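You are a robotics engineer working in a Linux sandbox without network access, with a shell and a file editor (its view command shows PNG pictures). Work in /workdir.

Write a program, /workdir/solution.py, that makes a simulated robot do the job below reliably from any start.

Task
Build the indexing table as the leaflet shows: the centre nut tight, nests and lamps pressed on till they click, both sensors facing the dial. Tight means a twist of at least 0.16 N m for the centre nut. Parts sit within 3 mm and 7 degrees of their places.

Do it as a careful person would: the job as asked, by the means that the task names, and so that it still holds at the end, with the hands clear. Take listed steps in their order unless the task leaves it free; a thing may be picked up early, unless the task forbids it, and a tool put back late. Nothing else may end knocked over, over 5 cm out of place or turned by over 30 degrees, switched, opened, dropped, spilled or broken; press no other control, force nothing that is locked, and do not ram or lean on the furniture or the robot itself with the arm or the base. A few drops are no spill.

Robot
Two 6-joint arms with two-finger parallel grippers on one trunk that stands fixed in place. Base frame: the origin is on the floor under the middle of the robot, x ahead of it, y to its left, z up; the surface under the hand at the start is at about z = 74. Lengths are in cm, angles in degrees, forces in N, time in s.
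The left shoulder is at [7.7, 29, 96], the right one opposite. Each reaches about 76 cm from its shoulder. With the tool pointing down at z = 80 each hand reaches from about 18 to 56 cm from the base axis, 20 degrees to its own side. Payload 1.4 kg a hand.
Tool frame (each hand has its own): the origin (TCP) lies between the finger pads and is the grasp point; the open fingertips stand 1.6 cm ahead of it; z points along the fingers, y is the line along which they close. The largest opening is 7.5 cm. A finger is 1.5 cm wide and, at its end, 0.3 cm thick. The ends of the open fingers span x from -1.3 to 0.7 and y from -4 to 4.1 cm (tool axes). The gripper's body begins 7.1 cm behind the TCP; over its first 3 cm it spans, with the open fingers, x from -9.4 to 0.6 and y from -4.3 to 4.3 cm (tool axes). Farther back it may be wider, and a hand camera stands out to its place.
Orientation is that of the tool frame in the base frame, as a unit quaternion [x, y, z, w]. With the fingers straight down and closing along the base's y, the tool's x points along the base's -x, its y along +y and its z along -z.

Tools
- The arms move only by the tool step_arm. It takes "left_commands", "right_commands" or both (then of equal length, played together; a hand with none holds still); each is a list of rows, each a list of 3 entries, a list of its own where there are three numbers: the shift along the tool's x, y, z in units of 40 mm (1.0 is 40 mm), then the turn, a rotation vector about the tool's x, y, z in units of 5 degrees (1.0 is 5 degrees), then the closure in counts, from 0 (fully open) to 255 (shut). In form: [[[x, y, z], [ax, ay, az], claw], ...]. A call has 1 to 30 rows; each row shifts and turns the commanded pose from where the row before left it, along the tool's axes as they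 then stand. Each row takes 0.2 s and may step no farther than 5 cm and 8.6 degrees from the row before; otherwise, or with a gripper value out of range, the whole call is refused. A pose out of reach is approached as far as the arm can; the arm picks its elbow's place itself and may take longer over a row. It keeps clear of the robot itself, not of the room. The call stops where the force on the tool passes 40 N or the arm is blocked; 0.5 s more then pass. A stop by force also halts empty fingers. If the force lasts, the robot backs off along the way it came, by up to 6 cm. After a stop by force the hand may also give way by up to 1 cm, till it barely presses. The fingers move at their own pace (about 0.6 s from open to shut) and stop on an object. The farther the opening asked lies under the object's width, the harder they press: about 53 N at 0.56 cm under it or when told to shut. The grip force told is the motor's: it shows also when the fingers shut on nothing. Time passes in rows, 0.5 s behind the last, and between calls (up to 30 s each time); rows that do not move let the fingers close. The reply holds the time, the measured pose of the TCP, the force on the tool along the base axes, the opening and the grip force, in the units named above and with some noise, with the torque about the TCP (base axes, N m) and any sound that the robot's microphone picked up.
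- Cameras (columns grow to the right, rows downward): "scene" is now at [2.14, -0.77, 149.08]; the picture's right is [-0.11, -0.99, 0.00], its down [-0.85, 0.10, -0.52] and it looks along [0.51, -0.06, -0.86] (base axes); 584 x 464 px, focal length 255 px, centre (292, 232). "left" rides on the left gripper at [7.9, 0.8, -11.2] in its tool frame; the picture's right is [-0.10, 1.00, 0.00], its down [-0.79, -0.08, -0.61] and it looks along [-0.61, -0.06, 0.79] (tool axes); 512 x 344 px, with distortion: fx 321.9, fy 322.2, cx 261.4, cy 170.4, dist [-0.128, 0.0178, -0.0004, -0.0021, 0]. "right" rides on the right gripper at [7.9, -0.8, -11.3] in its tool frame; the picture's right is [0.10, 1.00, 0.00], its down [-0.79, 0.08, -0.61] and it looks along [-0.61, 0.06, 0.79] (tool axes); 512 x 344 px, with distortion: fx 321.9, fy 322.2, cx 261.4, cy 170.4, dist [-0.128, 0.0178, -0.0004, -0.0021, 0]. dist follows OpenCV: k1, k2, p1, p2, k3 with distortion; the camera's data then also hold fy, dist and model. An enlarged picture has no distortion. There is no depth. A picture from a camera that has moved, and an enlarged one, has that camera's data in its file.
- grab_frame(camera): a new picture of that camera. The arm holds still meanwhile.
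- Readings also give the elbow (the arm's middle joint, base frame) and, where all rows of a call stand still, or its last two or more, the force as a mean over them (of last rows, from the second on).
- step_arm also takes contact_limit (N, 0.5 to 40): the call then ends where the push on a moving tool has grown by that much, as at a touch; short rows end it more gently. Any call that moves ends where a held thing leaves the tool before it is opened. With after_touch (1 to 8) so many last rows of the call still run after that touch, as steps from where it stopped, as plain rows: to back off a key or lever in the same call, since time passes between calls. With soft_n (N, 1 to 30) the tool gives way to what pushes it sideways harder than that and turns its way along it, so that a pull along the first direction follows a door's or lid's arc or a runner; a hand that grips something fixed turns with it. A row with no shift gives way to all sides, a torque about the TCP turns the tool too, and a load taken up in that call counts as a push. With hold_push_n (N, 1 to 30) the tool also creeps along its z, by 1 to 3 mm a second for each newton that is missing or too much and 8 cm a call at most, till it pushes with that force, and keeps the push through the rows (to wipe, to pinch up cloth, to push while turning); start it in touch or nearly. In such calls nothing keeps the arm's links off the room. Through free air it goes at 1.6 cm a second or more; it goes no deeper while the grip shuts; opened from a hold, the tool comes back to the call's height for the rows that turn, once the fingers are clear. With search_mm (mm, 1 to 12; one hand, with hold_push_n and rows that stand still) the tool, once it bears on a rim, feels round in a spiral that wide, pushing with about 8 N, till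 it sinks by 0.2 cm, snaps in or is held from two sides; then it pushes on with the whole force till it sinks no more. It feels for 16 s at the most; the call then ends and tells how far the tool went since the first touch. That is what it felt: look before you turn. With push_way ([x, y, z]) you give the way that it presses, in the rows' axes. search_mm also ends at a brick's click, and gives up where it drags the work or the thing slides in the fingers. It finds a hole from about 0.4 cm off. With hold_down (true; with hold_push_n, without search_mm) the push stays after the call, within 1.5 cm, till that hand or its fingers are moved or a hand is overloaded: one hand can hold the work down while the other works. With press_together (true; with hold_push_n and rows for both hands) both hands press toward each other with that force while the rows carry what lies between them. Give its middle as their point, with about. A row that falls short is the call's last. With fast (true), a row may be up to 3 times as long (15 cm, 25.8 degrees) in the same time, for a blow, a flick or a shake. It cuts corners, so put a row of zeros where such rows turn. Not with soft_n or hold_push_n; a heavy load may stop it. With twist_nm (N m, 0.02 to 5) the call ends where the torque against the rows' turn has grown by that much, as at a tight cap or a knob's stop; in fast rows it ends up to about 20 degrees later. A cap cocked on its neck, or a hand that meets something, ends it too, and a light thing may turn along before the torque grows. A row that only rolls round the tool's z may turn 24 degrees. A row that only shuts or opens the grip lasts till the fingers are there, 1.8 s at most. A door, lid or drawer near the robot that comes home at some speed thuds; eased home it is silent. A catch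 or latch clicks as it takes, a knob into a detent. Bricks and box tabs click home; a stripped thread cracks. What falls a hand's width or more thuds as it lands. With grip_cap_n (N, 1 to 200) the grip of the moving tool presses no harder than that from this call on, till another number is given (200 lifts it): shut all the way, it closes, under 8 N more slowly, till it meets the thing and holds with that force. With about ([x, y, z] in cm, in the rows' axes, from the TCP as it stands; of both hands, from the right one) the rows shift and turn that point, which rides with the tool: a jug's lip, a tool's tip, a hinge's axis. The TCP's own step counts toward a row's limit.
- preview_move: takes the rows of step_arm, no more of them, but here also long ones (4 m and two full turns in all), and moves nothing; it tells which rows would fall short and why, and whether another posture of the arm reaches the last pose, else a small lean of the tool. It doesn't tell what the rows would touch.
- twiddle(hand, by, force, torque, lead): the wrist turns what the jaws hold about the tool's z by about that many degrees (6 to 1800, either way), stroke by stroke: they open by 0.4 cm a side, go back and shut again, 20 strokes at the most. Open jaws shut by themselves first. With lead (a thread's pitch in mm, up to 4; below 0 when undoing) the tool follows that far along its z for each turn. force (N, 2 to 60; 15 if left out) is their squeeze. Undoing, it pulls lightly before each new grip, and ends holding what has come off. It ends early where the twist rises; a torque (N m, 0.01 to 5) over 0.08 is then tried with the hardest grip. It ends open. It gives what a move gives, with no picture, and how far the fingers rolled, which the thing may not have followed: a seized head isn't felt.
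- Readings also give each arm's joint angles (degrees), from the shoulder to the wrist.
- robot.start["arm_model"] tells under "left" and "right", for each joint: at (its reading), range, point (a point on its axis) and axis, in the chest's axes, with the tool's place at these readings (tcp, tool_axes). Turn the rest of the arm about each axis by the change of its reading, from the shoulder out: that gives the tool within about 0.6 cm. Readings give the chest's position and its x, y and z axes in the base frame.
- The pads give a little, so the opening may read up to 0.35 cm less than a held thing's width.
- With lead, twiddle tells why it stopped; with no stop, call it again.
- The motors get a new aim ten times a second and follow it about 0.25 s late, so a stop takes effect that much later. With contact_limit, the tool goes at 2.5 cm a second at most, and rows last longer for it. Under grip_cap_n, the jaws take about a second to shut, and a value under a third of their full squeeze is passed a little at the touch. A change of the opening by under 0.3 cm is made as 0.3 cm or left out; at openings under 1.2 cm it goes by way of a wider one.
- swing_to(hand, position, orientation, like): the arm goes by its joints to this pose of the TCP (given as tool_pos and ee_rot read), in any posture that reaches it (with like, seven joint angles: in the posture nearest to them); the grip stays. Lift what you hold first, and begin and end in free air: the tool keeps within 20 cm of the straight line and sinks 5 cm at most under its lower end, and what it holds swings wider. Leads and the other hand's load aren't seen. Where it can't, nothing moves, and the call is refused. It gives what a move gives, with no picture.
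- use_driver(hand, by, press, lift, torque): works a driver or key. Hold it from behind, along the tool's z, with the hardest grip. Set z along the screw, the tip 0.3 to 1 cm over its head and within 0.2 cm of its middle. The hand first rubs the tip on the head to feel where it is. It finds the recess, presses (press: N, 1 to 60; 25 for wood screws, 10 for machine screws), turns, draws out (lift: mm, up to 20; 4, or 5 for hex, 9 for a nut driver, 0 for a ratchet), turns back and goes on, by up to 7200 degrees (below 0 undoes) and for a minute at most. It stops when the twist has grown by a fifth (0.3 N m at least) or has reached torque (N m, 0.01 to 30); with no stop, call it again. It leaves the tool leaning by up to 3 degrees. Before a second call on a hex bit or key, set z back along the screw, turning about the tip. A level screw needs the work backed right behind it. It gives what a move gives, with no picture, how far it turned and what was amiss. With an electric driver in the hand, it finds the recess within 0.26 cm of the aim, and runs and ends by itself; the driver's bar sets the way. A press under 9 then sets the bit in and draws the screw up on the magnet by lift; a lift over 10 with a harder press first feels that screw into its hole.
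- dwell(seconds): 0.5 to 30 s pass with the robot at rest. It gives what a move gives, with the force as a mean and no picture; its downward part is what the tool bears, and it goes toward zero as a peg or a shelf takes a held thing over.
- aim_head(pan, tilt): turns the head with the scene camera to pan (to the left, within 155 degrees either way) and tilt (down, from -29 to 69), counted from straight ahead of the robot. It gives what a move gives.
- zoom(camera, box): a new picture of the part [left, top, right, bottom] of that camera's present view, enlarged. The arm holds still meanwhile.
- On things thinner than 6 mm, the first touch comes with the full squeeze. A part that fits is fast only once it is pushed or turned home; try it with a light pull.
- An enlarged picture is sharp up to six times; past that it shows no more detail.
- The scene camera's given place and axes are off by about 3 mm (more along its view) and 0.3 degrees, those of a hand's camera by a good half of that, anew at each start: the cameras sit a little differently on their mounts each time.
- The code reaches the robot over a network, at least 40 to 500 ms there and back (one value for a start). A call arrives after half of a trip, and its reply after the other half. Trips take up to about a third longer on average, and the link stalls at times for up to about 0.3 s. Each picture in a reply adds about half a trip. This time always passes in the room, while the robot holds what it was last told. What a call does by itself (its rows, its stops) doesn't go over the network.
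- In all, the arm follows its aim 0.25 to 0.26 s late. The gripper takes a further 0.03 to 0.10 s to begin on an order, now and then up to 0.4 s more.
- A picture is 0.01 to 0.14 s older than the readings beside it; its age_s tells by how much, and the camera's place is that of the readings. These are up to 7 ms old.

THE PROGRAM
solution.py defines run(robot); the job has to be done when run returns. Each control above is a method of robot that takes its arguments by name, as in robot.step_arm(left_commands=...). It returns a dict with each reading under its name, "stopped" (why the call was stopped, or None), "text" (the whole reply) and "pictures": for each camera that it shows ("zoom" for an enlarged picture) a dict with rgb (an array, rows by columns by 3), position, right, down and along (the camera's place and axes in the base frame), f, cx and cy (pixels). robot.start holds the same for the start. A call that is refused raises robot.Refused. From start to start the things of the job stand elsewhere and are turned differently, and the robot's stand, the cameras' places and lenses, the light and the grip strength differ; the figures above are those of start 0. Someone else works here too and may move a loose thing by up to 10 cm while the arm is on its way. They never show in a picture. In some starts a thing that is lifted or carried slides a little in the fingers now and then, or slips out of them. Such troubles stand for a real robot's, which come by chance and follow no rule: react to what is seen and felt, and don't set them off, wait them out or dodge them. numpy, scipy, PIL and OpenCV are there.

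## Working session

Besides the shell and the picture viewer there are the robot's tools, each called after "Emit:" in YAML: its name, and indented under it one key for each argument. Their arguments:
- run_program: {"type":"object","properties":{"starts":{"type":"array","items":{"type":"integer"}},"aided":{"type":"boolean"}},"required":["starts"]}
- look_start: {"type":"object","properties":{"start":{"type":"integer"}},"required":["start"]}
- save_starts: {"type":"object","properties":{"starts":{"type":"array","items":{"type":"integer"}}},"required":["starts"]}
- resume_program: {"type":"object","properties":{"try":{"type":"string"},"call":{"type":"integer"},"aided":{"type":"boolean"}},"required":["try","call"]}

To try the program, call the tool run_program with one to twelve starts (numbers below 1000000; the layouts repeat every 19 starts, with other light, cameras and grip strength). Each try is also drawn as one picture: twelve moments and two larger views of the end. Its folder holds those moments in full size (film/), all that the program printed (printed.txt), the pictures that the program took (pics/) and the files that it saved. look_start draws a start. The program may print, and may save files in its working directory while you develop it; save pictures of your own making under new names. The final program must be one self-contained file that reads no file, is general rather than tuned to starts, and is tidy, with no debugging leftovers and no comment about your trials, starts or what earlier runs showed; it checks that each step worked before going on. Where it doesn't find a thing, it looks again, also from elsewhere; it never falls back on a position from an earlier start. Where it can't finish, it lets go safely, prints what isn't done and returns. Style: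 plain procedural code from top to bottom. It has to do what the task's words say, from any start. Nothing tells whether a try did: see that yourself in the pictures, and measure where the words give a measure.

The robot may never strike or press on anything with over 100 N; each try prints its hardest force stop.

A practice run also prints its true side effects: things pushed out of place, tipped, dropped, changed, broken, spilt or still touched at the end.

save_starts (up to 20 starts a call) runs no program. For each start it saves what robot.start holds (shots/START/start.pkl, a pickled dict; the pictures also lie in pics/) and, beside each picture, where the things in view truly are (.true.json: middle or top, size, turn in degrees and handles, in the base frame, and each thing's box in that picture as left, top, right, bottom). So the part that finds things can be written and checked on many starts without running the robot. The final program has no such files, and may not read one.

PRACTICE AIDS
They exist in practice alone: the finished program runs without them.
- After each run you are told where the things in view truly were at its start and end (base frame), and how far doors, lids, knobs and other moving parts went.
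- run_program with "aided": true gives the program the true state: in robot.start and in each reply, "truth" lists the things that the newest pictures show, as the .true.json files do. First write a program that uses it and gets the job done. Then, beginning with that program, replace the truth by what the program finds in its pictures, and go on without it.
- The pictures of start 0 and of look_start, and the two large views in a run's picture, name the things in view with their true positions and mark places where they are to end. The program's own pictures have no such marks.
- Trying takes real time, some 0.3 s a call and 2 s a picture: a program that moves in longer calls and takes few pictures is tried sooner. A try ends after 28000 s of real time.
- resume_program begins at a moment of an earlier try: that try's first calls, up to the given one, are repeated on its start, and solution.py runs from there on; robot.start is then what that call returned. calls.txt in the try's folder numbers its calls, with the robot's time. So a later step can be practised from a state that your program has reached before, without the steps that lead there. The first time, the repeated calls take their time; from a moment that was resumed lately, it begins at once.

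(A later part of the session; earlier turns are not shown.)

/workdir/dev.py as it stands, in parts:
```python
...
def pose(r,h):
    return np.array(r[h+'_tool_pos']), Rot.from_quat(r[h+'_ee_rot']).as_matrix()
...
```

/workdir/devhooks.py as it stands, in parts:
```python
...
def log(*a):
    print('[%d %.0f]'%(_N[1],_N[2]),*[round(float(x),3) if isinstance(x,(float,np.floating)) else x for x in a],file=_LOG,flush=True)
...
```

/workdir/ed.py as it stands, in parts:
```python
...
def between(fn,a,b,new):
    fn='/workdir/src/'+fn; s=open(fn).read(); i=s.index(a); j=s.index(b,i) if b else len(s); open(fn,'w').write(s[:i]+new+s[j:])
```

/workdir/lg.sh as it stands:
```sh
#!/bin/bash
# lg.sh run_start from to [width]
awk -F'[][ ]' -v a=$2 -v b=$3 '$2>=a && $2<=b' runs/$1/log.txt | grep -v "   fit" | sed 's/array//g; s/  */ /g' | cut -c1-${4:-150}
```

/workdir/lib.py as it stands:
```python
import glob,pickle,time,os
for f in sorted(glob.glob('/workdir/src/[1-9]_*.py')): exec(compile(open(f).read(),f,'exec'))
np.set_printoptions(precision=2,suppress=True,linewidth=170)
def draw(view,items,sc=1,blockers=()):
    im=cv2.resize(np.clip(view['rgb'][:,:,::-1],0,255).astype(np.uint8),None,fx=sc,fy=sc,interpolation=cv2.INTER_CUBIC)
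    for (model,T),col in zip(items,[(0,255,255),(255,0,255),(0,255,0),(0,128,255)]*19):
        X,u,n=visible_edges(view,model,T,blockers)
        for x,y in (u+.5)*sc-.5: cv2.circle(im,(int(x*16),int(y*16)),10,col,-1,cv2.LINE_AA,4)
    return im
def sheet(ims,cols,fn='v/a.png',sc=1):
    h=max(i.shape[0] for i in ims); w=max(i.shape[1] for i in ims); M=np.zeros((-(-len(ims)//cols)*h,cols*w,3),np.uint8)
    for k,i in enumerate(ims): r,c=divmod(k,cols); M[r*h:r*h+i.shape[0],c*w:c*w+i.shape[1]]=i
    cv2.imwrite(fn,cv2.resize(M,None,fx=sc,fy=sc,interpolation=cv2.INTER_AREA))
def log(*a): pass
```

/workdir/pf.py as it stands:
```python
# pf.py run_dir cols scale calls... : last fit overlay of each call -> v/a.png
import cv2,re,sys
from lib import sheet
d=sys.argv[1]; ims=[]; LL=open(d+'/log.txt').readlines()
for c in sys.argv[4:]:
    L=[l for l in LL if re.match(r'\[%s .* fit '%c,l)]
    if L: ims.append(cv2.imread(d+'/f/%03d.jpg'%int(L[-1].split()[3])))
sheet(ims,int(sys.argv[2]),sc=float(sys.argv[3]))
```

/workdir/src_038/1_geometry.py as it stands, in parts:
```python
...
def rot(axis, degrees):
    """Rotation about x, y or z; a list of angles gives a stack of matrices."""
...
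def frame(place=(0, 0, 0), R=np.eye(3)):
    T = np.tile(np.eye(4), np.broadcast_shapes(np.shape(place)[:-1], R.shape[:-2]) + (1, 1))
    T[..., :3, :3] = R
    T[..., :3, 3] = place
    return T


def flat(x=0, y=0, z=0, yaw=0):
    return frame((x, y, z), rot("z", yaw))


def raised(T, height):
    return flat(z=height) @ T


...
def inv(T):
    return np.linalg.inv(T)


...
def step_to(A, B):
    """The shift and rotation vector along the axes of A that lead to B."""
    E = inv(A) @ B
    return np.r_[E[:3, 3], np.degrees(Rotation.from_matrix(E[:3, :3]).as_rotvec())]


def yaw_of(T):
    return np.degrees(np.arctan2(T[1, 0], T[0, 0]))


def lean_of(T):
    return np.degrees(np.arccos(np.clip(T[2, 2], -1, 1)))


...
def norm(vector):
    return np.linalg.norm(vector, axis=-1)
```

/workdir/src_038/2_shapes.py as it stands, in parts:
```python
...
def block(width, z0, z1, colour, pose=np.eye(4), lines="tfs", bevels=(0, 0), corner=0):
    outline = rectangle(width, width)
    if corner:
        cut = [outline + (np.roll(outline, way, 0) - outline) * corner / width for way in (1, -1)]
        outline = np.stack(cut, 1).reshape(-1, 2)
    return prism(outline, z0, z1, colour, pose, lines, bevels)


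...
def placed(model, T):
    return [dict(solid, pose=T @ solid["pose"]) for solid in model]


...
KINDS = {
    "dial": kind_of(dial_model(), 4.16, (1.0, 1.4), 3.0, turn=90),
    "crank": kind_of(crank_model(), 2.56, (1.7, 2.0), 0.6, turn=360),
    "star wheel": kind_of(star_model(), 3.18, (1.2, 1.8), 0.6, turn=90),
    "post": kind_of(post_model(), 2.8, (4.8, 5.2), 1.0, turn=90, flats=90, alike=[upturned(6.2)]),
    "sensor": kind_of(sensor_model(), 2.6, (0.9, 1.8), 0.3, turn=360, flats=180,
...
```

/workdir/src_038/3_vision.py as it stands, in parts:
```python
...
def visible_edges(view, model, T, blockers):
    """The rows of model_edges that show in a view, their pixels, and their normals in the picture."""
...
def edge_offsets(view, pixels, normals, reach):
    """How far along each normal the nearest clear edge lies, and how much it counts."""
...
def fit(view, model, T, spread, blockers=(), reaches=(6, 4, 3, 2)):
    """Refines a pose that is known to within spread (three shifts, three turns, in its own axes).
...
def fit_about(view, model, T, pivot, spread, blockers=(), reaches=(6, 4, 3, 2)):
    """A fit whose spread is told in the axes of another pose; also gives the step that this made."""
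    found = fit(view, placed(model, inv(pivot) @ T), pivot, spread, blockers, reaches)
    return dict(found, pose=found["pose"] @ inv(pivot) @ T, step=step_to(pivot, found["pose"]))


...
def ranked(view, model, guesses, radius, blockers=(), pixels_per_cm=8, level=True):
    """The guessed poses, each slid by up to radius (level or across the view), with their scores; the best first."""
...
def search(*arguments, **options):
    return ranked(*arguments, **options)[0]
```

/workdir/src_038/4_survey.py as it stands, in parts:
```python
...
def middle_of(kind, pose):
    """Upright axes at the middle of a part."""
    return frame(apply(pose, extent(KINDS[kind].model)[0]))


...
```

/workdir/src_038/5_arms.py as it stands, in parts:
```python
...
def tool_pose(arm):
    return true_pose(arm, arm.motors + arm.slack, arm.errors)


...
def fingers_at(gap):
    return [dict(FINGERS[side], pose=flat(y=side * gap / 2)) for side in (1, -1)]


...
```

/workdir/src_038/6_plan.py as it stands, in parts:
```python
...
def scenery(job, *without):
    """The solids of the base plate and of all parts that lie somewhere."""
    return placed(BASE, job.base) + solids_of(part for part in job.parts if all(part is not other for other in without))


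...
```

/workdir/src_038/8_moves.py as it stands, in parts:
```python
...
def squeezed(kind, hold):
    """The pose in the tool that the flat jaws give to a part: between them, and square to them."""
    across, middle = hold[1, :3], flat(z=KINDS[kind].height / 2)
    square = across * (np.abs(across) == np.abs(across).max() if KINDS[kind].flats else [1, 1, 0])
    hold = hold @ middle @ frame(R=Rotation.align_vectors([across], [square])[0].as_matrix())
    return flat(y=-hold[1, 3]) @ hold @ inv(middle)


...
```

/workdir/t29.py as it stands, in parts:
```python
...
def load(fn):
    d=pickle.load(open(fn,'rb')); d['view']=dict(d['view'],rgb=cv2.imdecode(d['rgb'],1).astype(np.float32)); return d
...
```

```bash
cd /workdir && ./lg.sh 038_start111 850 992 170 | grep -E 'CARRY|sensor|alike|gap|hold|sink' | tail -42; python3 pf.py runs/038_start111 4 0.75 990 1008 1015 1030 1043 1053 2>&1 | tail -3
```

```text
[862 1448] gap 2.74
[868 1460] hold [-0. -0.04 0. 0.04 0.04 -0. ] 0.54 loose [-0.01 0.95 -0.42 15.3 0.02 -0. ] 0.423 
[872 1468] sink 0.9 [-0.18 -0.22 1.39 -0.45 0.27 -0.1 ]
[875 1475] sink 0.9 [ 0.05 0.05 0.33 0.03 -0.08 -0.04]
[876 1478] sink -0.2 [ 0.04 0.03 -0.15 0.06 -0.1 -0.05]
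[881 1482] CARRY post -> (([46., 30.]), 0) left tilt 63.0 short 0.0 cost 7.075 from [70.46 51.88 74. ] lean 0
[896 1504] gap 2.74
[899 1509] hold [ 0. -0.04 -0.02 0.01 -0.06 0. ] 0.59 loose [-0.13 -0.04 0.01 0.05 8.08 0. ] 0.735 SLID
[900 1512] sink 0.0 [ 0.32 -0.04 0.24 -0.01 -0.22 -0.15]
[901 1514] sink -0.762 [ 0.86 0.11 0.18 0.08 -1.24 0.31]
[904 1518] CARRY post -> left post left tilt 0.0 short 0.0 cost 0.105 from [46.86 30.11 74. ] lean 0
[919 1537] gap 2.74
[925 1550] hold [-0. -0.05 0. 0.01 0. 0. ] 0.599 loose [ 0.15 -0.04 -0.05 0.08 -0.96 -0. ] 0.721 SLID
[929 1558] sink 0.9 [ 0.24 -0.01 0.84 0.04 -0.39 0.03]
[930 1560] sink -0.159 [ 0.23 -0.05 -0.11 0.02 -0.39 0.05]
[931 1562] sink -0.2 [ 0.23 -0.09 -0.1 -0.06 -0.37 0.06]
[936 1566] checkpoint far_sensor call 936
[936 1566] CARRY sensor -> far sensor left tilt 37.5 short 0.0 cost 2.183 from [42.05 44.02 74. ] lean 0
[941 1576] look sensor 1.768 [-0.34 -0.09 0.03 -0.03 -0.01 0.23]
[941 1576] alike 1.749 [1.75 1.75 1.51]
[943 1578] look sensor 1.784 [ 0.07 -0.01 0.01 -0.1 0.06 -0.05]
[954 1590] look sensor 1.696 [ 0.07 -0.03 0.04 -0.17 0.13 -0.03]
[955 1592] gap 2.52
[961 1604] hold [-0. -0.04 0. 0.01 -0.07 0.01] 0.87 loose [0.08 0.04 0.07 0. 1.07 0. ] 0.847 
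[965 1612] sink 0.4 [ 0.28 -0.19 -0. -0.15 -0.78 -0. ]
[966 1614] sink -0.2 [ 0.03 -0.05 -0.2 0.14 -0.21 0.02]
[966 1614] HOME far sensor 0 [ 0.03 -0.05 -0.2 0.14 -0.21 0.02]
[971 1618] alike 1.832 [1.83 1.83 1.63]
[971 1618] SEATED far sensor [-0.03 -0.03 -0.04 -0. 0.23 0.62] 0.87 115
[971 1618] checkpoint left_sensor call 971
[971 1618] CARRY sensor -> left sensor left tilt 37.5 short 0.0 cost 2.335 from [68.5 38.94 74. ] lean 0
[976 1628] look sensor 1.679 [ 0.02 0.1 -0.35 0.11 0.15 -0.09]
[976 1628] alike 1.68 [1.68 1.68 1.53]
[978 1632] look sensor 1.793 [-0.05 0.02 -0.4 0.22 0.18 0.21]
[990 1645] look sensor 1.718 [ 0.11 -0.02 -0.24 0.31 0.07 0.12]
```

View /workdir/v/a.png

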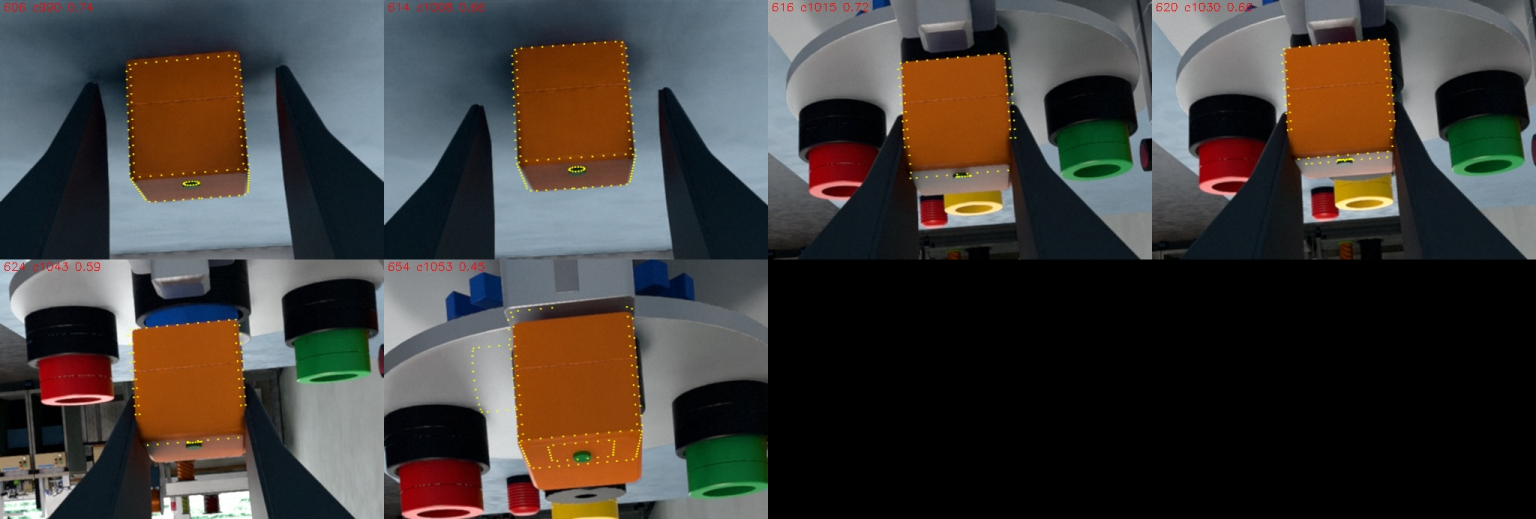

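```bash
cd /workdir && cat > t52.py <<'E'
import glob,re,sys
for fn in sorted(sum((glob.glob(f'runs/{r}_*/log.txt') for r in sys.argv[1:]),[])):
    L=open(fn).read().split('\n'); cur=None
    for l in L:
        if ' CARRY ' in l: cur=dict(t=l,h=[])
        if cur is None: continue
        if '   hold ' in l:
            m=re.search(r'\] ([\d.]+) loose \[(.*)\] ([\d.]+) ?(SLID)?',l); cur['h'].append((l.split()[0][1:],m.group(1),' '.join(m.group(2).split()),m.group(3),m.group(4) or ''))
        if 'HOME' in l:
            n=int(re.search(r'HOME \D+ (\d+)',l).group(1))
            if n>=3 or any(h[4] or float(h[1])<0.6 for h in cur['h']): print(fn[5:17],re.search(r'HOME (\D+ \d+)',l).group(1),cur['h'][:2])
E
python3 t52.py 038 | cut -c1-210; grep -h HOME runs/038_*/log.txt | sed -E 's/.*HOME [a-z ]+ ([0-9]+).*/\1/' | sort -n | uniq -c | tr '\n' ' '
```

```text
038_start100 left post 0 [('795', '0.675', '-0.05 0.01 -0.36 -0.83 -0.01 0.01', '0.803', 'SLID')]
038_start100 red lamp 0 [('964', '0.791', '-0.05 0.06 0.04 3.01 0.82 0.', '0.925', 'SLID')]
038_start101 red workpiece 0 [('891', '0.725', '0.07 -0.02 0.15 -0.03 -0.05 0.', '0.888', 'SLID')]
038_start101 red lamp 3 [('1184', '0.69', '0.03 0. -0.09 -2.48 -1.78 -0.', '0.973', 'SLID'), ('1197', '1.0', '-0. 0.01 -0.03 0.67 0.39 0.01', '0.986', '')]
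038_start102 nest for green 0 [('495', '0.83', '0.11 -0.03 0.05 -0.07 0.04 0.', '1.0', 'SLID')]
038_start102 left sensor 7 [('894', '0.839', '0.02 -0.02 0.03 0.06 0.05 0.', '0.856', ''), ('907', '0.831', '0.02 0.01 0.04 0.06 -0.1 0.', '0.822', '')]
038_start102 red lamp 0 [('1017', '0.824', '0.1 0.07 0.02 -0.02 -2.31 -0.', '0.971', 'SLID')]
038_start103 far post 0 [('831', '0.546', '0.01 -0.14 0.1 -1.03 -0.04 -0.', '0.597', '')]
038_start103 red lamp 0 [('999', '0.699', '0.16 0.07 -0.02 1.16 -4.35 0.01', '0.863', 'SLID')]
038_start104 nest for red 0 [('737', '0.706', '-0.04 0.05 0.15 0.01 0.33 0.', '1.0', 'SLID')]
038_start104 far post 0 [('909', '0.507', '0.19 0.05 -0.01 -0.01 -2.52 0.', '0.55', '')]
038_start104 left post 4 [('945', '0.745', '-0.04 -0.01 0.04 0. -0.14 0.01', '0.759', ''), ('958', '0.779', '-0.01 -0. 0.02 0.04 -0.12 0.', '0.779', '')]
038_start106 red lamp 0 [('1046', '0.71', '-0.02 0.06 0. 3.6 0.65 -0.', '0.942', 'SLID')]
038_start107 dial 3 [('217', '0.901', '0.04 0.01 -0.02 0.1 -0.19 0.23', '0.891', ''), ('237', '0.46', '0.05 0.01 -0.52 0.67 -0.71 0.25', '0.914', 'SLID')]
038_start107 green workpiece 0 [('708', '0.462', '-0.24 0.06 -0.39 0.49 -3.87 0.01', '0.869', 'SLID')]
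038_start108 far post 5 [('867', '0.51', '-0.07 -0.04 -0. 0.06 1.34 -0.', '0.566', ''), ('880', '0.571', '-0.18 0.02 0.05 0.04 1.79 0.', '0.646', '')]
038_start108 red lamp 0 [('1049', '0.814', '-0.08 0.11 0.02 3.24 0.58 -0.', '0.957', 'SLID')]
038_start109 nest for red 3 [('591', '0.291', '0.07 -0.06 0.32 -0.21 -0.23 -0.', '0.92', 'SLID'), ('604', '0.92', '-0. -0.02 -0.04 0.01 0.05 0.', '0.94', '')]
038_start109 green workpiece 0 [('727', '0.41', '0.04 -0.07 0.37 13.27 9.32 -0.02', '0.612', 'SLID')]
038_start109 left post 5 [('886', '0.718', '-0.01 -0. -0. 0.12 0.02 0.', '0.732', ''), ('899', '0.685', '0. 0. -0.03 0.14 0.01 0.', '0.705', '')]
038_start109 left sensor 6 [('983', '0.804', '-0.31 0.02 0.09 -0.01 1.65 0.', '0.793', ''), ('996', '0.798', '-0.27 0. 0.07 -0.01 1.91 -0.', '0.848', '')]
038_start110 centre nut 4 [('245', '0.831', '0.07 0.04 -0.02 -0.57 0.56 0.', '0.831', ''), ('258', '0.831', '0.05 0.04 -0.04 -0.41 0.39 0.', '0.831', '')]
038_start110 far post 0 [('785', '0.542', '-0.11 -0.05 0.05 0.05 0.73 -0.', '0.648', '')]
038_start110 red lamp 0 [('1013', '0.612', '0.05 0.01 -0.17 -0.01 -4.93 -0.01', '0.985', 'SLID')]
038_start111 star wheel 0 [('210', '0.519', '0.06 0.09 -0.03 -0.16 0.04 -5.02', '0.772', 'SLID')]
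038_start111 nest for yellow 0 [('632', '0.596', '-0.14 0. 0.14 1.17 -6.55 0.', '0.587', '')]
038_start111 green workpiece 0 [('770', '0.289', '-0.01 -0.05 0.24 0.14 0.24 0.', '0.978', 'SLID')]
038_start111 far post 1 [('868', '0.54', '-0.01 0.95 -0.42 15.3 0.02 -0.', '0.423', '')]
038_start111 left post 0 [('925', '0.599', '0.15 -0.04 -0.05 0.08 -0.96 -0.', '0.721', 'SLID')]
038_start111 left sensor 6 [('1015', '0.602', '-0.52 0.06 -0.01 0.04 16.5 -0.', '0.716', ''), ('1030', '0.469', '-0.16 0. -0.53 -0.02 14.52 -0.', '0.663', 'SLID')]
038_start111 red lamp 0 [('1276', '0.632', '-0.08 0.02 0.01 2.59 -0.67 0.', '0.824', 'SLID')]
    210 0      16 1       5 2       3 3       2 4       2 5       2 6       1 7 
```

```bash
cd /workdir && grep -E '^\[(1015|1030|1043) ' runs/038_start111/log.txt | cut -c1-140; cat > t53.py <<'E'
from lib import *
import sys
def load_fit(fn):
    d=pickle.load(open(fn,'rb')); d['view']=dict(d['view'],rgb=cv2.imdecode(d['rgb'],1).astype(np.float32)); return d
if __name__=='__main__':
  ims=[]
  for fn in sys.argv[1:]:
    d=load_fit(fn); v,m,P,b=d['view'],d['model'],d['T'],d['blockers']
    for lean in range(-8,21,4):
        T,s0=search(v,m,[raised(P,-drop)@frame(R=rot('y',lean)) for drop in (-.4,0,.4,.8)],0.4,b,12,level=False)
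        f=fit(v,m,T,(0.5,0.1,0.5,0.3,0.5,0.1),b,(8,6,4,3)); s=search(v,m,[f['pose']],0.08,b,14)[1]
        print(lean,round(s0,2),step_to(P,f['pose']),round(f['share'],2),f['count'],round(s,2))
        if lean in(0,4,8,16): ims.append(draw(v,[(m,f['pose'])],blockers=b))
  sheet(ims,4,sc=.75)
E
python3 t53.py runs/038_start111/f/615.pkl runs/038_start111/f/619.pkl
```

```text
[1015 1678]    fit 615 sensor share 0.60 n 98 [ 0.02 -0.02  0.06  0.01  0.12  0.  ]
[1015 1678]    fit 616 sensor share 0.72 n 74 [-0.06  0.06  0.12  0.04  0.5  -0.  ]
[1015 1678]   hold [ 0.02 -0.02  0.06  0.01  0.12  0.  ] 0.602 loose [-0.52  0.06 -0.01  0.04 16.5  -0.  ] 0.716 
[1030 1711]    fit 619 sensor share 0.47 n 98 [-0.01 -0.01  0.    0.01  0.01  0.  ]
[1030 1711]    fit 620 sensor share 0.66 n 92 [ 0.21 -0.02 -0.04 -0.01 -1.48  0.  ]
[1030 1711]   hold [-0.01 -0.01  0.    0.01  0.01  0.  ] 0.469 loose [-0.16  0.   -0.53 -0.02 14.52 -0.  ] 0.663 SLID
[1043 1738]    fit 623 sensor share 0.70 n 92 [ 0.    0.   -0.   -0.01  0.04 -0.  ]
[1043 1738]    fit 624 sensor share 0.59 n 70 [-0.1  -0.01  0.09 -0.   -1.2   0.  ]
[1043 1738]   hold [ 0.    0.   -0.   -0.01  0.04 -0.  ] 0.696 loose [-0.26  0.01 -0.08  0.01  6.8   0.  ] 0.586 
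-8 0.91 [-0.37  0.03  0.43  0.01 -7.91 -0.  ] 0.69 107 0.87
-4 0.93 [-0.14 -0.01  0.25 -0.01 -3.96 -0.  ] 0.63 103 0.92
0 0.96 [-0.02 -0.02  0.13  0.02 -0.14 -0.  ] 0.73 98 0.98
4 0.97 [-0.1   0.08  0.09  0.08  3.96 -0.01] 0.72 96 0.95
8 0.96 [ 0.15 -0.01 -0.13  0.01  7.97 -0.  ] 0.75 92 0.96
12 0.96 [ 0.01 -0.02 -0.15  0.02 12.   -0.  ] 0.63 90 0.96
16 1.0 [-0.12  0.05 -0.29 -0.   15.96 -0.  ] 0.58 92 0.97
20 1.02 [ 0.04  0.08 -0.39  0.03 20.01 -0.01] 0.65 71 1.01
-8 0.88 [-0.11 -0.   -0.1   0.   -7.94  0.  ] 0.62 109 0.85
-4 0.93 [-0.24  0.   -0.07 -0.04 -4.    0.  ] 0.61 109 0.9
0 0.98 [-0.13 -0.   -0.2  -0.   -0.01  0.  ] 0.7 103 0.97
4 0.98 [-0.13 -0.01 -0.28  0.01  4.05  0.  ] 0.77 99 0.99
8 0.99 [-0.1  -0.01 -0.38  0.01  7.99 -0.  ] 0.68 95 0.98
12 0.97 [ 0.07  0.05 -0.56  0.01 11.97 -0.  ] 0.74 95 0.97
16 1.0 [ 0.17  0.   -0.72 -0.01 15.92  0.  ] 0.67 92 1.03
20 1.02 [ 0.05  0.   -0.77 -0.01 19.99  0.  ] 0.6 73 1.04
```

View /workdir/v/a.png

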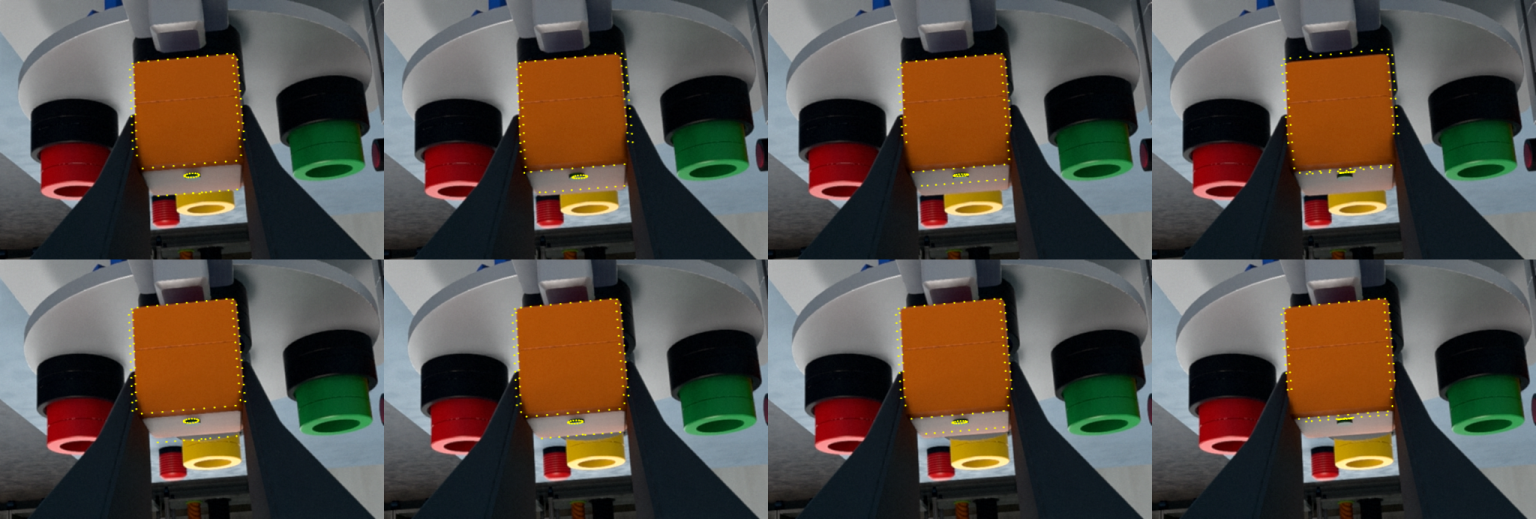

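```bash
cd /workdir && cat > t54.py <<'E'
# replay check_hold on saved pictures whose tight fit was poor; compares old and new
from t53 import *
import re
cases=[]
for fn in sorted(sum((glob.glob(f'runs/{r}_*/log.txt') for r in sys.argv[1:]),[])):
    L=open(fn).read().split('\n')
    for i,l in enumerate(L):
        if '   hold ' in l:
            m=re.search(r'\] ([\d.]+) loose \[(.*)\] ([\d.]+) ?(SLID)?',l); a=re.search(r'fit (\d+) (.*) share',L[i-2])
            f=fn[:-7]+'f/%03d.pkl'%int(a.group(1))
            if float(m.group(1))<0.7 and os.path.exists(f):
                home=next((x for x in L[i:] if 'HOME' in x or 'CARRY' in x),'')
                cases.append((f,a.group(2),float(m.group(1)),np.array(m.group(2).split(),float),float(m.group(3)),bool(m.group(4)),re.search(r'HOME \D+ (\d+)',home).group(1) if 'HOME' in home else '-'))
pickle.dump(cases,open('v/holds.pkl','wb')); print(len(cases)); print(Counter(c[1] for c in cases))
E
python3 t54.py 035 036 037 038
```

```text
138
Counter({'post': 56, 'nest': 20, 'sensor': 19, 'blue workpiece': 10, 'red lamp': 10, 'green lamp': 5, 'dial': 4, 'nut': 4, 'yellow workpiece': 3, 'green workpiece': 3, 'crank': 2, 'red workpiece': 1, 'star wheel': 1})
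```

```bash
cd /workdir && cat > t55.py <<'E'
from t53 import *
cases=pickle.load(open('v/holds.pkl','rb')); ims=[]; t0=time.time()
for f,name,s0,old,s1,slid,home in cases:
    d=load_fit(f); v,m,P,b=d['view'],d['model'],d['T'],d['blockers']; spin=d['spread'][5]
    found=fit(v,m,P,d['spread'],b)
    G=[raised(P,-drop)@frame(R=rot('y',lean)@rot('z',yaw)) for drop in (0,.4,.8,1.2) for lean in (0,-8,8,-16,16) for yaw in ((0,-6,6,-12,12) if spin>1 else (0,))]
    R=[T@flat(y=-step_to(P,T)[1]) for T,_ in ranked(v,m,G,0.4,b,12,level=False)]
    LO=(0.5,0.1,0.5,0.3,5,spin)
    def run(T,reaches):
        r=fit_about(v,m,T,P,LO,b,reaches); r['d']=step_to(P,r['pose']); r['w']=r['share']*min(1,r['count']/found['count'])**.5-0.006*norm(r['d'][3:]); return r
    o=run(R[0],(14,10,6,4,3)); o=o if o['share']>found['share']+.12 else found
    n=max([run(T,(10,6,4,3)) for T in [P]+R[:5]],key=lambda r:r['w']); best=n; n=n if n['w']>found['share']+.1 else found
    dd=step_to(o['pose'],n['pose'])
    if norm(dd[:3])>.15 or norm(dd[3:])>3:
        print(len(ims)//2,f[5:],name,'tight %.2f'%found['share'],'old',step_to(P,o['pose'])[[0,2,4]],'%.2f'%o['share'],'new',step_to(P,n['pose'])[[0,2,4]],'%.2f'%n['share'],'home',home,flush=True)
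        ims+=[draw(v,[(m,x['pose'])],blockers=b)[:,86:426] for x in (o,n)]
print(time.time()-t0); pickle.dump(ims,open('v/ims.pkl','wb')); sheet(ims[:36],6,sc=.75)
E
python3 t55.py
```

```text
0 035_start20/f/272.pkl nest tight 0.32 old [ 0.01  0.   -0.  ] 0.32 new [0.35 0.42 1.28] 0.88 home 0
1 035_start20/f/593.pkl sensor tight 0.31 old [-0.18  0.02 -7.12] 0.90 new [-0.32  0.04  0.15] 0.92 home -
2 035_start26/f/553.pkl red lamp tight 0.56 old [ 0.25  0.01 -1.08] 0.73 new [ 0.44  0.02 -3.87] 0.79 home -
3 035_start29/f/419.pkl post tight 0.68 old [ 0.   -0.01  0.  ] 0.68 new [ 0.06 -0.24 -0.14] 0.80 home 5
4 035_start33/f/388.pkl post tight 0.41 old [-0.01 -0.02 -0.09] 0.41 new [ 0.05 -0.17 -1.04] 0.60 home 1
5 035_start73/f/453.pkl post tight 0.48 old [ 0.24 -0.24  7.04] 0.69 new [ 0.19 -0.17  1.59] 0.67 home -
6 035_start73/f/467.pkl post tight 0.45 old [-0.01 -0.   -0.08] 0.45 new [ 0.05 -0.01 -3.94] 0.63 home 0
7 036_start44/f/430.pkl post tight 0.53 old [-0.02 -0.02  0.05] 0.53 new [ 0.04 -0.19 -1.07] 0.72 home 3
8 036_start44/f/726.pkl yellow workpiece tight 0.41 old [0.19 0.07 4.26] 0.76 new [ 0.15 -0.37  4.03] 0.79 home 0
9 036_start46/f/171.pkl nut tight 0.30 old [0.23 0.27 2.18] 0.90 new [-0.1   0.36 -1.41] 0.93 home -
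10 036_start46/f/462.pkl nest tight 0.46 old [ 0.   -0.    0.03] 0.46 new [ 0.18 -0.03  3.9 ] 0.84 home -
11 036_start46/f/466.pkl nest tight 0.42 old [ 0.   -0.    0.02] 0.42 new [0.2  0.02 4.36] 0.82 home -
12 036_start46/f/470.pkl nest tight 0.52 old [-0.   -0.02  0.1 ] 0.52 new [0.06 0.06 4.06] 0.69 home -
13 036_start46/f/478.pkl nest tight 0.52 old [ 0.    0.03 -0.09] 0.52 new [-0.08  0.32  0.53] 0.65 home -
14 036_start49/f/293.pkl nest tight 0.33 old [-0.   -0.01 -0.01] 0.33 new [-0.12  0.27 -0.84] 0.45 home -
15 036_start49/f/338.pkl blue workpiece tight 0.63 old [-0.01 -0.   -0.01] 0.63 new [ 0.12  0.05 -7.74] 0.79 home 0
16 038_start102/f/639.pkl red lamp tight 0.46 old [ 0.27  0.01 -1.28] 0.66 new [ 0.16  0.14 -5.84] 0.75 home -
17 038_start106/f/555.pkl sensor tight 0.58 old [-0.21 -0.55 14.09] 0.75 new [-0.22 -0.31  5.15] 0.75 home -
18 038_start109/f/356.pkl green workpiece tight 0.41 old [ 0.42  0.32 16.19] 0.61 new [ 0.34  0.29 10.38] 0.60 home 0
19 038_start110/f/646.pkl red lamp tight 0.49 old [ 0.12  0.15 -0.75] 0.67 new [ 0.3   0.16 -3.  ] 0.79 home -
20 038_start111/f/482.pkl post tight 0.59 old [ 0.37 -0.02  8.14] 0.74 new [0.47 0.04 0.07] 0.84 home -
21 038_start111/f/615.pkl sensor tight 0.57 old [-0.16 -0.19 16.9 ] 0.73 new [-0.17  0.18  1.57] 0.71 home 6
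22 038_start111/f/619.pkl sensor tight 0.47 old [-0.13 -0.51 14.51] 0.68 new [-0.03 -0.31  2.93] 0.77 home 6
23 038_start111/f/753.pkl sensor tight 0.54 old [-0.01 -0.    0.  ] 0.54 new [ 0.01 -0.5   2.59] 0.67 home -
15.81562876701355
```

View /workdir/v/a.png

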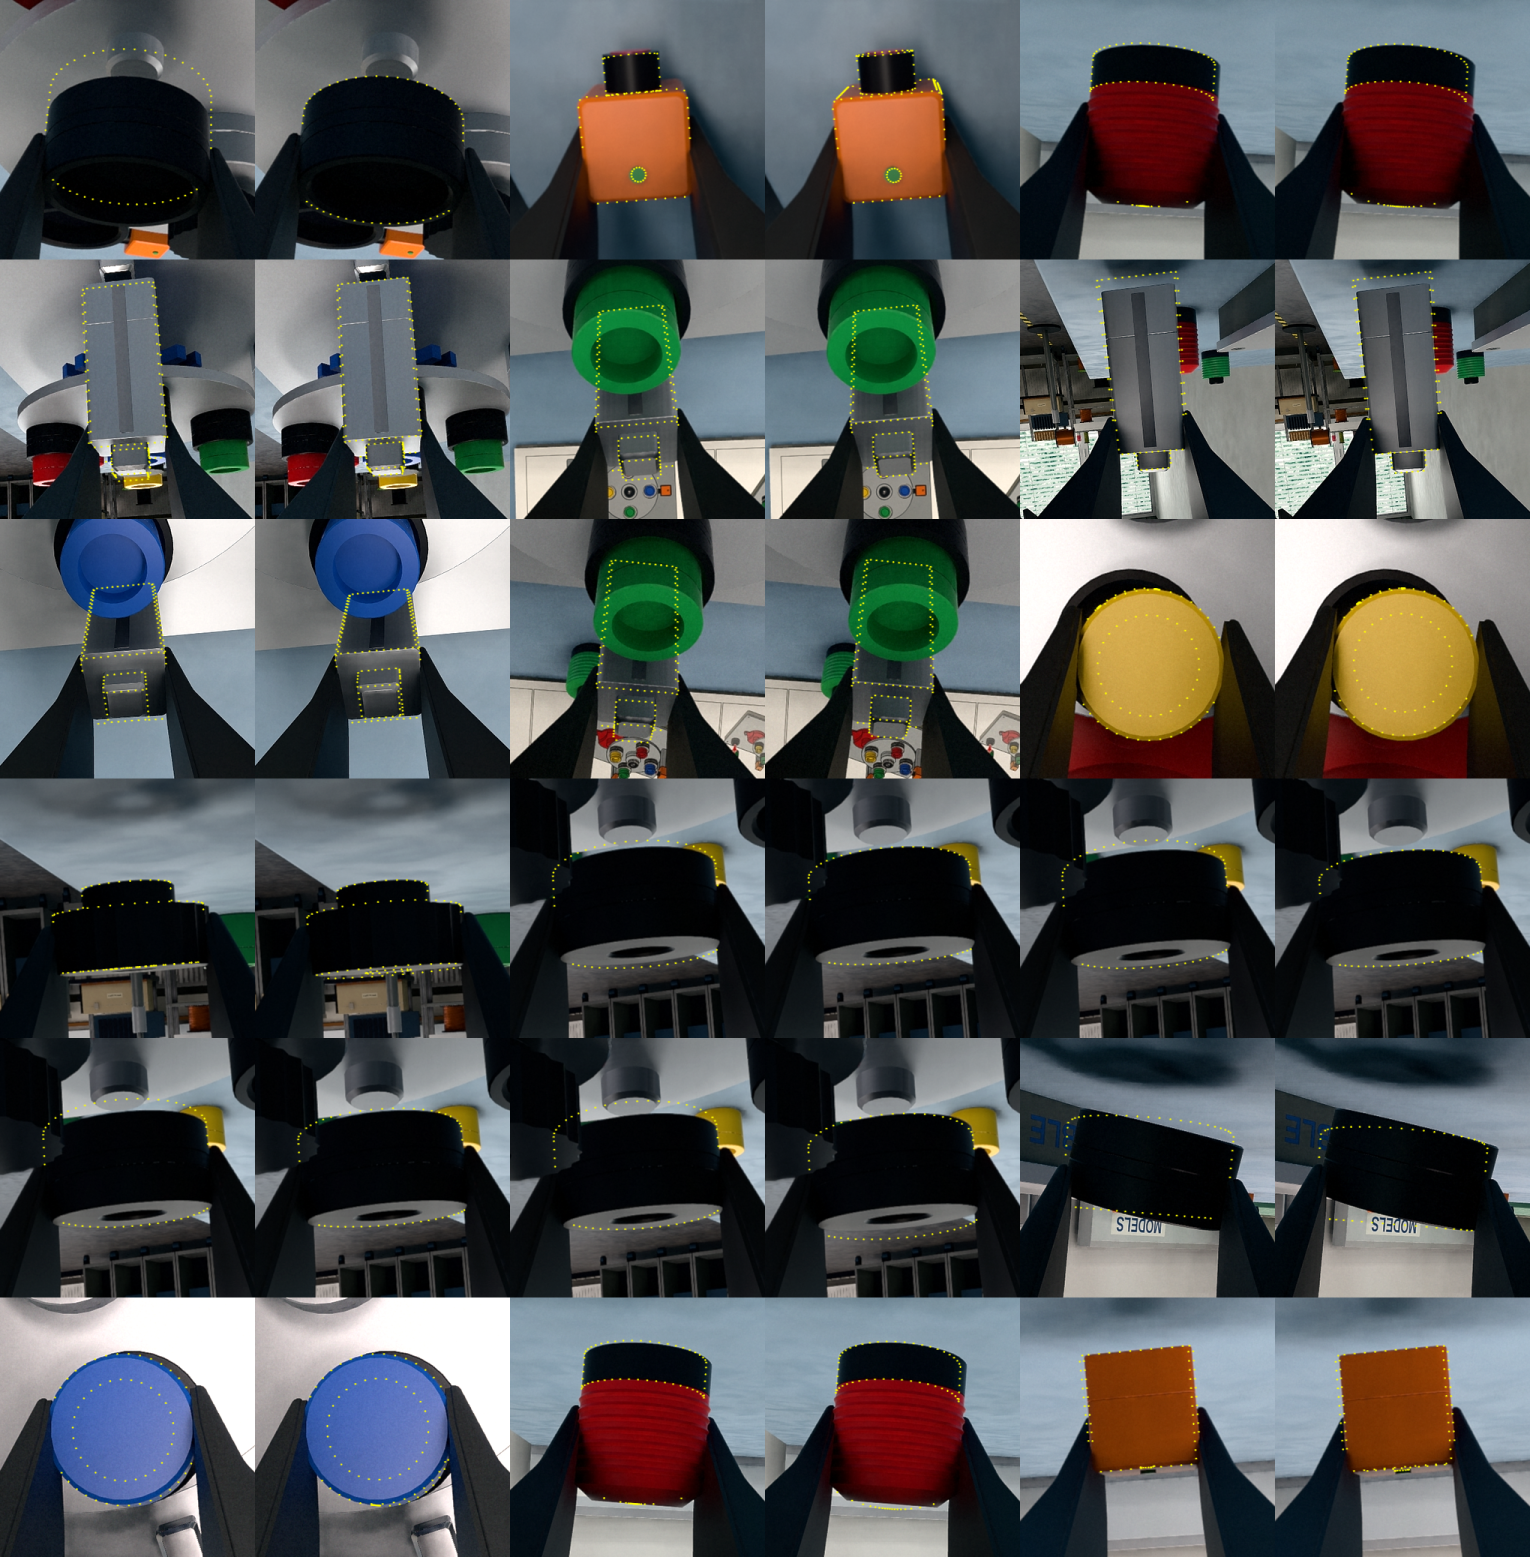

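```bash
cd /workdir && cat > e_3.py <<'E'
from ed import *
between('8_moves.py','    blockers = placed(fingers_at(arm.gap), tool_pose(arm))\n    pivot','def open_jaws','''    blockers = placed(fingers_at(arm.gap), tool_pose(arm)) + scenery(job)
    pivot = middle_of(arm.load.kind, guess) @ flat(yaw=yaw_of(tool_pose(arm) @ flat(yaw=90)) - 90)
    spin = 3 if kind.turn and not kind.flats else 0.1
    firm = fit_about(view, kind.model, guess, pivot, (0.05, 0.05, 0.05, 0.2, 0.5, spin), blockers)
    best, best_score, starts = firm["pose"], firm["share"] + 0.1, [guess]
    if firm["share"] < 0.7:
        guesses = [raised(pivot, -drop) @ frame(R=rot("y", lean) @ rot("z", yaw)) @ inv(pivot) @ guess
                   for drop in (0, 0.4, 0.8, 1.2) for lean in (0, -8, 8, -16, 16)
                   for yaw in ((0, -6, 6, -12, 12) if spin > 1 else (0,))]
        starts += [tool_pose(arm) @ squeezed(arm.load.kind, inv(tool_pose(arm)) @ start)
                   for start, _ in ranked(view, kind.model, guesses, 0.4, blockers, 12, level=False)[:5]]
    for start in starts:
        slid = fit_about(view, kind.model, start, pivot, (0.5, 0.1, 0.5, 0.3, 5, spin), blockers, (10, 6, 4, 3))
        shown = min(1, slid["count"] / max(firm["count"], 1))
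        score = slid["share"] * shown ** 0.5 - 0.006 * norm(step_to(guess, slid["pose"])[3:])
        if score > best_score:
            best, best_score = slid["pose"], score
    log('  hold', firm["share"], firm["count"], step_to(pivot, best @ inv(guess) @ pivot), best_score, 'SLID' if best is not firm["pose"] else '')
    arm.hold = inv(tool_pose(arm)) @ best


''')
E
python3 e_3.py; python3 pf.py runs/038_start111 4 0.75 1071 1075 1097 1102 1125 1140 1150 1155 1161 1174 2>&1 | tail -3
```

```text
(no output)
```

View /workdir/v/a.png

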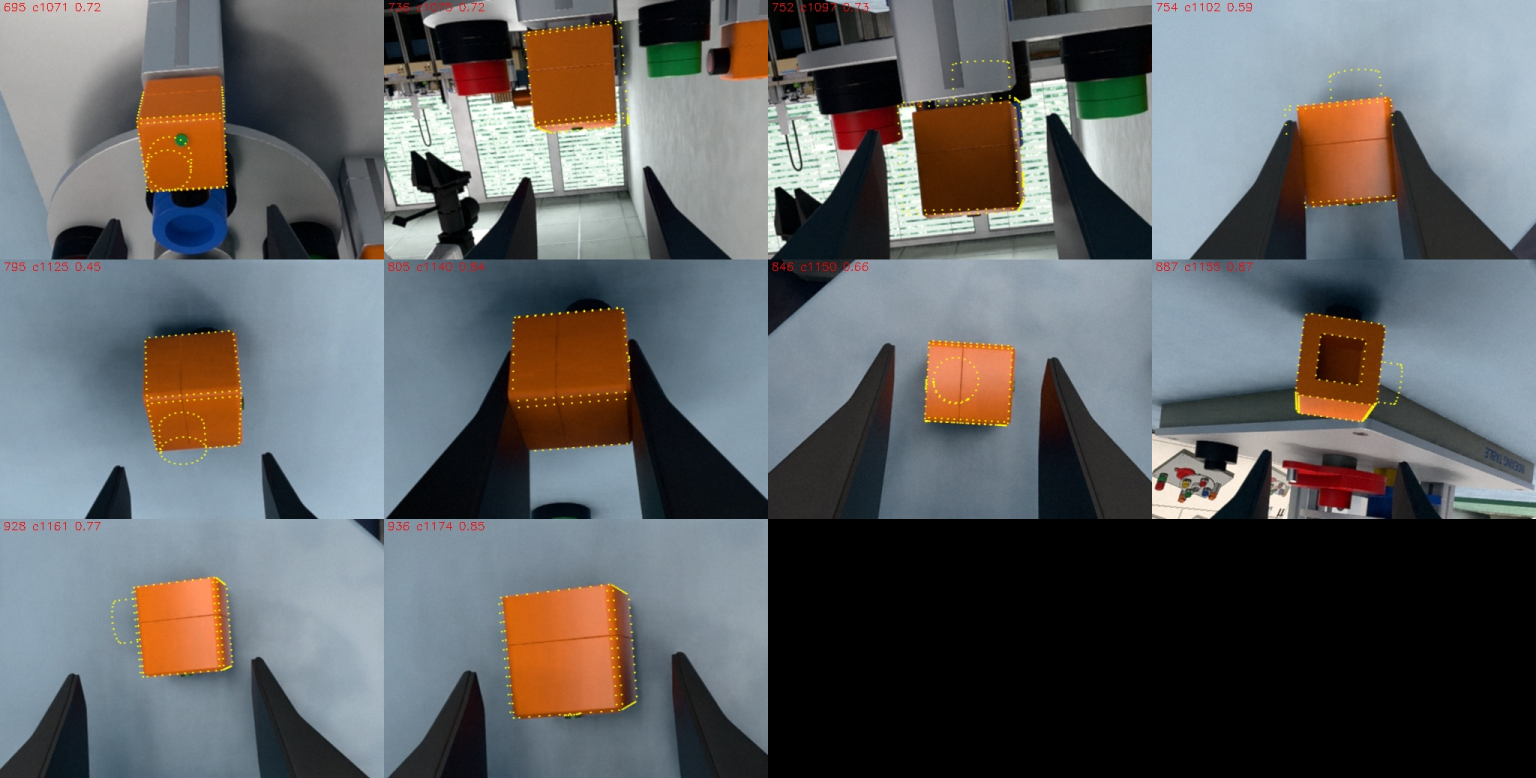

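```bash
cd /workdir && cat > t56.py <<'E'
# sensor orientation test on saved 'alike' pictures
from t53 import *
import re
def cases(runs):
    for fn in sorted(sum((glob.glob(f'runs/{r}_*/log.txt') for r in runs),[])):
        L=open(fn).read().split('\n')
        for i,l in enumerate(L):
            if '   alike ' in l and i>30:
                F=[]; k=i-1
                while k>0 and '   fit ' in L[k] and L[k].split()[0]==l.split()[0]: F.append(L[k]); k-=1
                F=[x for x in F[::-1] if ' sensor share' in x][-25:]
                if len(F)==25:
                    f=fn[:-7]+'f/%03d.pkl'%int(re.search(r'fit (\d+)',F[0]).group(1))
                    if os.path.exists(f): yield f,l.split()[0][1:]
if __name__=='__main__':
  C=list(cases(['038'])); print(len(C)); Z=np.arange(0.9,1.7,0.05); tot=np.zeros(len(Z))
  for f,c in C[:40]:
    d=load_fit(f); v,T,b=d['view'],d['pose'],d['blockers']
    for k,z in enumerate(Z):
        m=[block(2.6,0,2.7,None,lines=''),block(2.6,z,z+.01,None,lines='f')]
        e,px,n=visible_edges(v,m,T,b)
        if len(e)>5: o,w=edge_offsets(v,px,n,3); tot[k]+=np.mean(w*(abs(o)<2.5))
  print(dict(zip(Z.round(2).tolist(),(tot/40).round(2).tolist())))
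E
python3 t56.py
```

```text
68
{0.9: 0.11, 0.95: 0.17, 1.0: 0.29, 1.05: 0.32, 1.1: 0.34, 1.15: 0.32, 1.2: 0.22, 1.25: 0.16, 1.3: 0.13, 1.35: 0.13, 1.4: 0.13, 1.45: 0.13, 1.5: 0.15, 1.55: 0.16, 1.6: 0.14, 1.65: 0.14}
```

```bash
cd /workdir && cat > t57.py <<'E'
from t56 import *
K=KINDS['sensor']
marks=[block(2.6,0,2.7,None,lines=''),dict(block(2.6,1.08,1.09,None,lines='f'),slop=0.03),*K.model[2:]]
def scores(v,pose,b,marks):
    out=[]
    for guess in [pose,*(pose@o for o in K.alike)]:
        found=fit(v,K.model,guess,(0.15,0.15,0.15,1,1,1),b,(6,3))
        mk=fit(v,marks,found['pose'],(0.05,0.05,0.05,0.1,0.1,0.1),b,(3,2))
        out.append((found['share']+search(v,K.model,[found['pose']],0.08,b,14)[1],mk['share']-.5 if mk['count'] else 0,lean_of(guess),yaw_of(inv(pose)@guess)))
    return np.array(out)
C=list(cases(['038','036'])); res=[]
for f,c in C:
    d=load_fit(f); S=scores(d['view'],d['T'],d['blockers'],marks); res.append((f,c,S))
pickle.dump(res,open('v/sens.pkl','wb'))
E
timeout 560 python3 t57.py; cat > t58.py <<'E'
import pickle,numpy as np
res=pickle.load(open('v/sens.pkl','rb')); M=[]
for f,c,S in res:
    same=np.abs(S[:,2:]-S[0,2:]).max(1)<1; old=S[:,0]; new=S[:,0]+S[:,1]
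    mo,mn=old[0]-old[~same].max(),new[0]-new[~same].max(); M.append((mo,mn))
    k=np.where(same,-9,new).argmax(); ko=np.where(same,-9,old).argmax()
    if min(mo,mn)<0.03: print(f[5:],c,'lean %.0f'%S[0,2],'old %.2f'%mo,S[ko,2:].round(),'new %.2f'%mn,S[k,2:].round(),'marks',S[0,1].round(2))
print(len(M),np.percentile(M,[10,25,50,75],axis=0).round(2).T)
E
python3 t58.py
```

```text
036_start38/f/573.pkl 1051 lean 93 old -0.14 [ 93. -90.] new -0.70 [ 93. -90.] marks -0.28
036_start41/f/577.pkl 1050 lean 91 old -0.05 [89.  0.] new -0.49 [89.  0.] marks 0.02
036_start41/f/616.pkl 1077 lean 90 old -0.29 [ 90. 180.] new -0.69 [ 90. 180.] marks -0.06
036_start41/f/684.pkl 1110 lean 87 old 0.02 [  87. -180.] new 0.02 [  87. -180.] marks 0.5
036_start49/f/509.pkl 996 lean 0 old 0.06 [ 0. 90.] new -0.04 [  0. -90.] marks 0.24
036_start49/f/548.pkl 1027 lean 0 old 0.07 [90. -5.] new 0.02 [90. -5.] marks 0.24
036_start56/f/569.pkl 971 lean 90 old -0.05 [ 90. 180.] new -0.05 [ 90. 180.] marks 0.42
038_start106/f/522.pkl 888 lean 0 old 0.12 [180.   0.] new -0.10 [  0. -90.] marks 0.17
038_start106/f/561.pkl 915 lean 0 old -0.22 [90. 11.] new -0.15 [90. 11.] marks 0.16
038_start106/f/682.pkl 952 lean 0 old 0.12 [  90. -178.] new 0.03 [  0. -90.] marks 0.2
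038_start111/f/630.pkl 1053 lean 0 old -0.11 [90.  0.] new -0.34 [90.  0.] marks -0.2
038_start111/f/671.pkl 1071 lean 90 old -0.15 [90. 90.] new -0.11 [90. 90.] marks -0.09
038_start111/f/712.pkl 1075 lean 92 old -0.01 [88. -0.] new 0.02 [ 13. -90.] marks 0.13
038_start111/f/771.pkl 1125 lean 91 old 0.02 [91. 90.] new 0.10 [91. 90.] marks 0.23
038_start111/f/822.pkl 1150 lean 91 old -0.16 [89. 90.] new -0.15 [91. 90.] marks 0.46
038_start111/f/863.pkl 1155 lean 91 old -0.15 [89.  0.] new -0.69 [89.  0.] marks -0.09
038_start111/f/904.pkl 1161 lean 91 old -0.01 [89.  0.] new 0.21 [ 91. -90.] marks 0.5
107 [[ 0.01  0.11  0.18  0.23]
 [-0.    0.26  0.45  0.58]]
```

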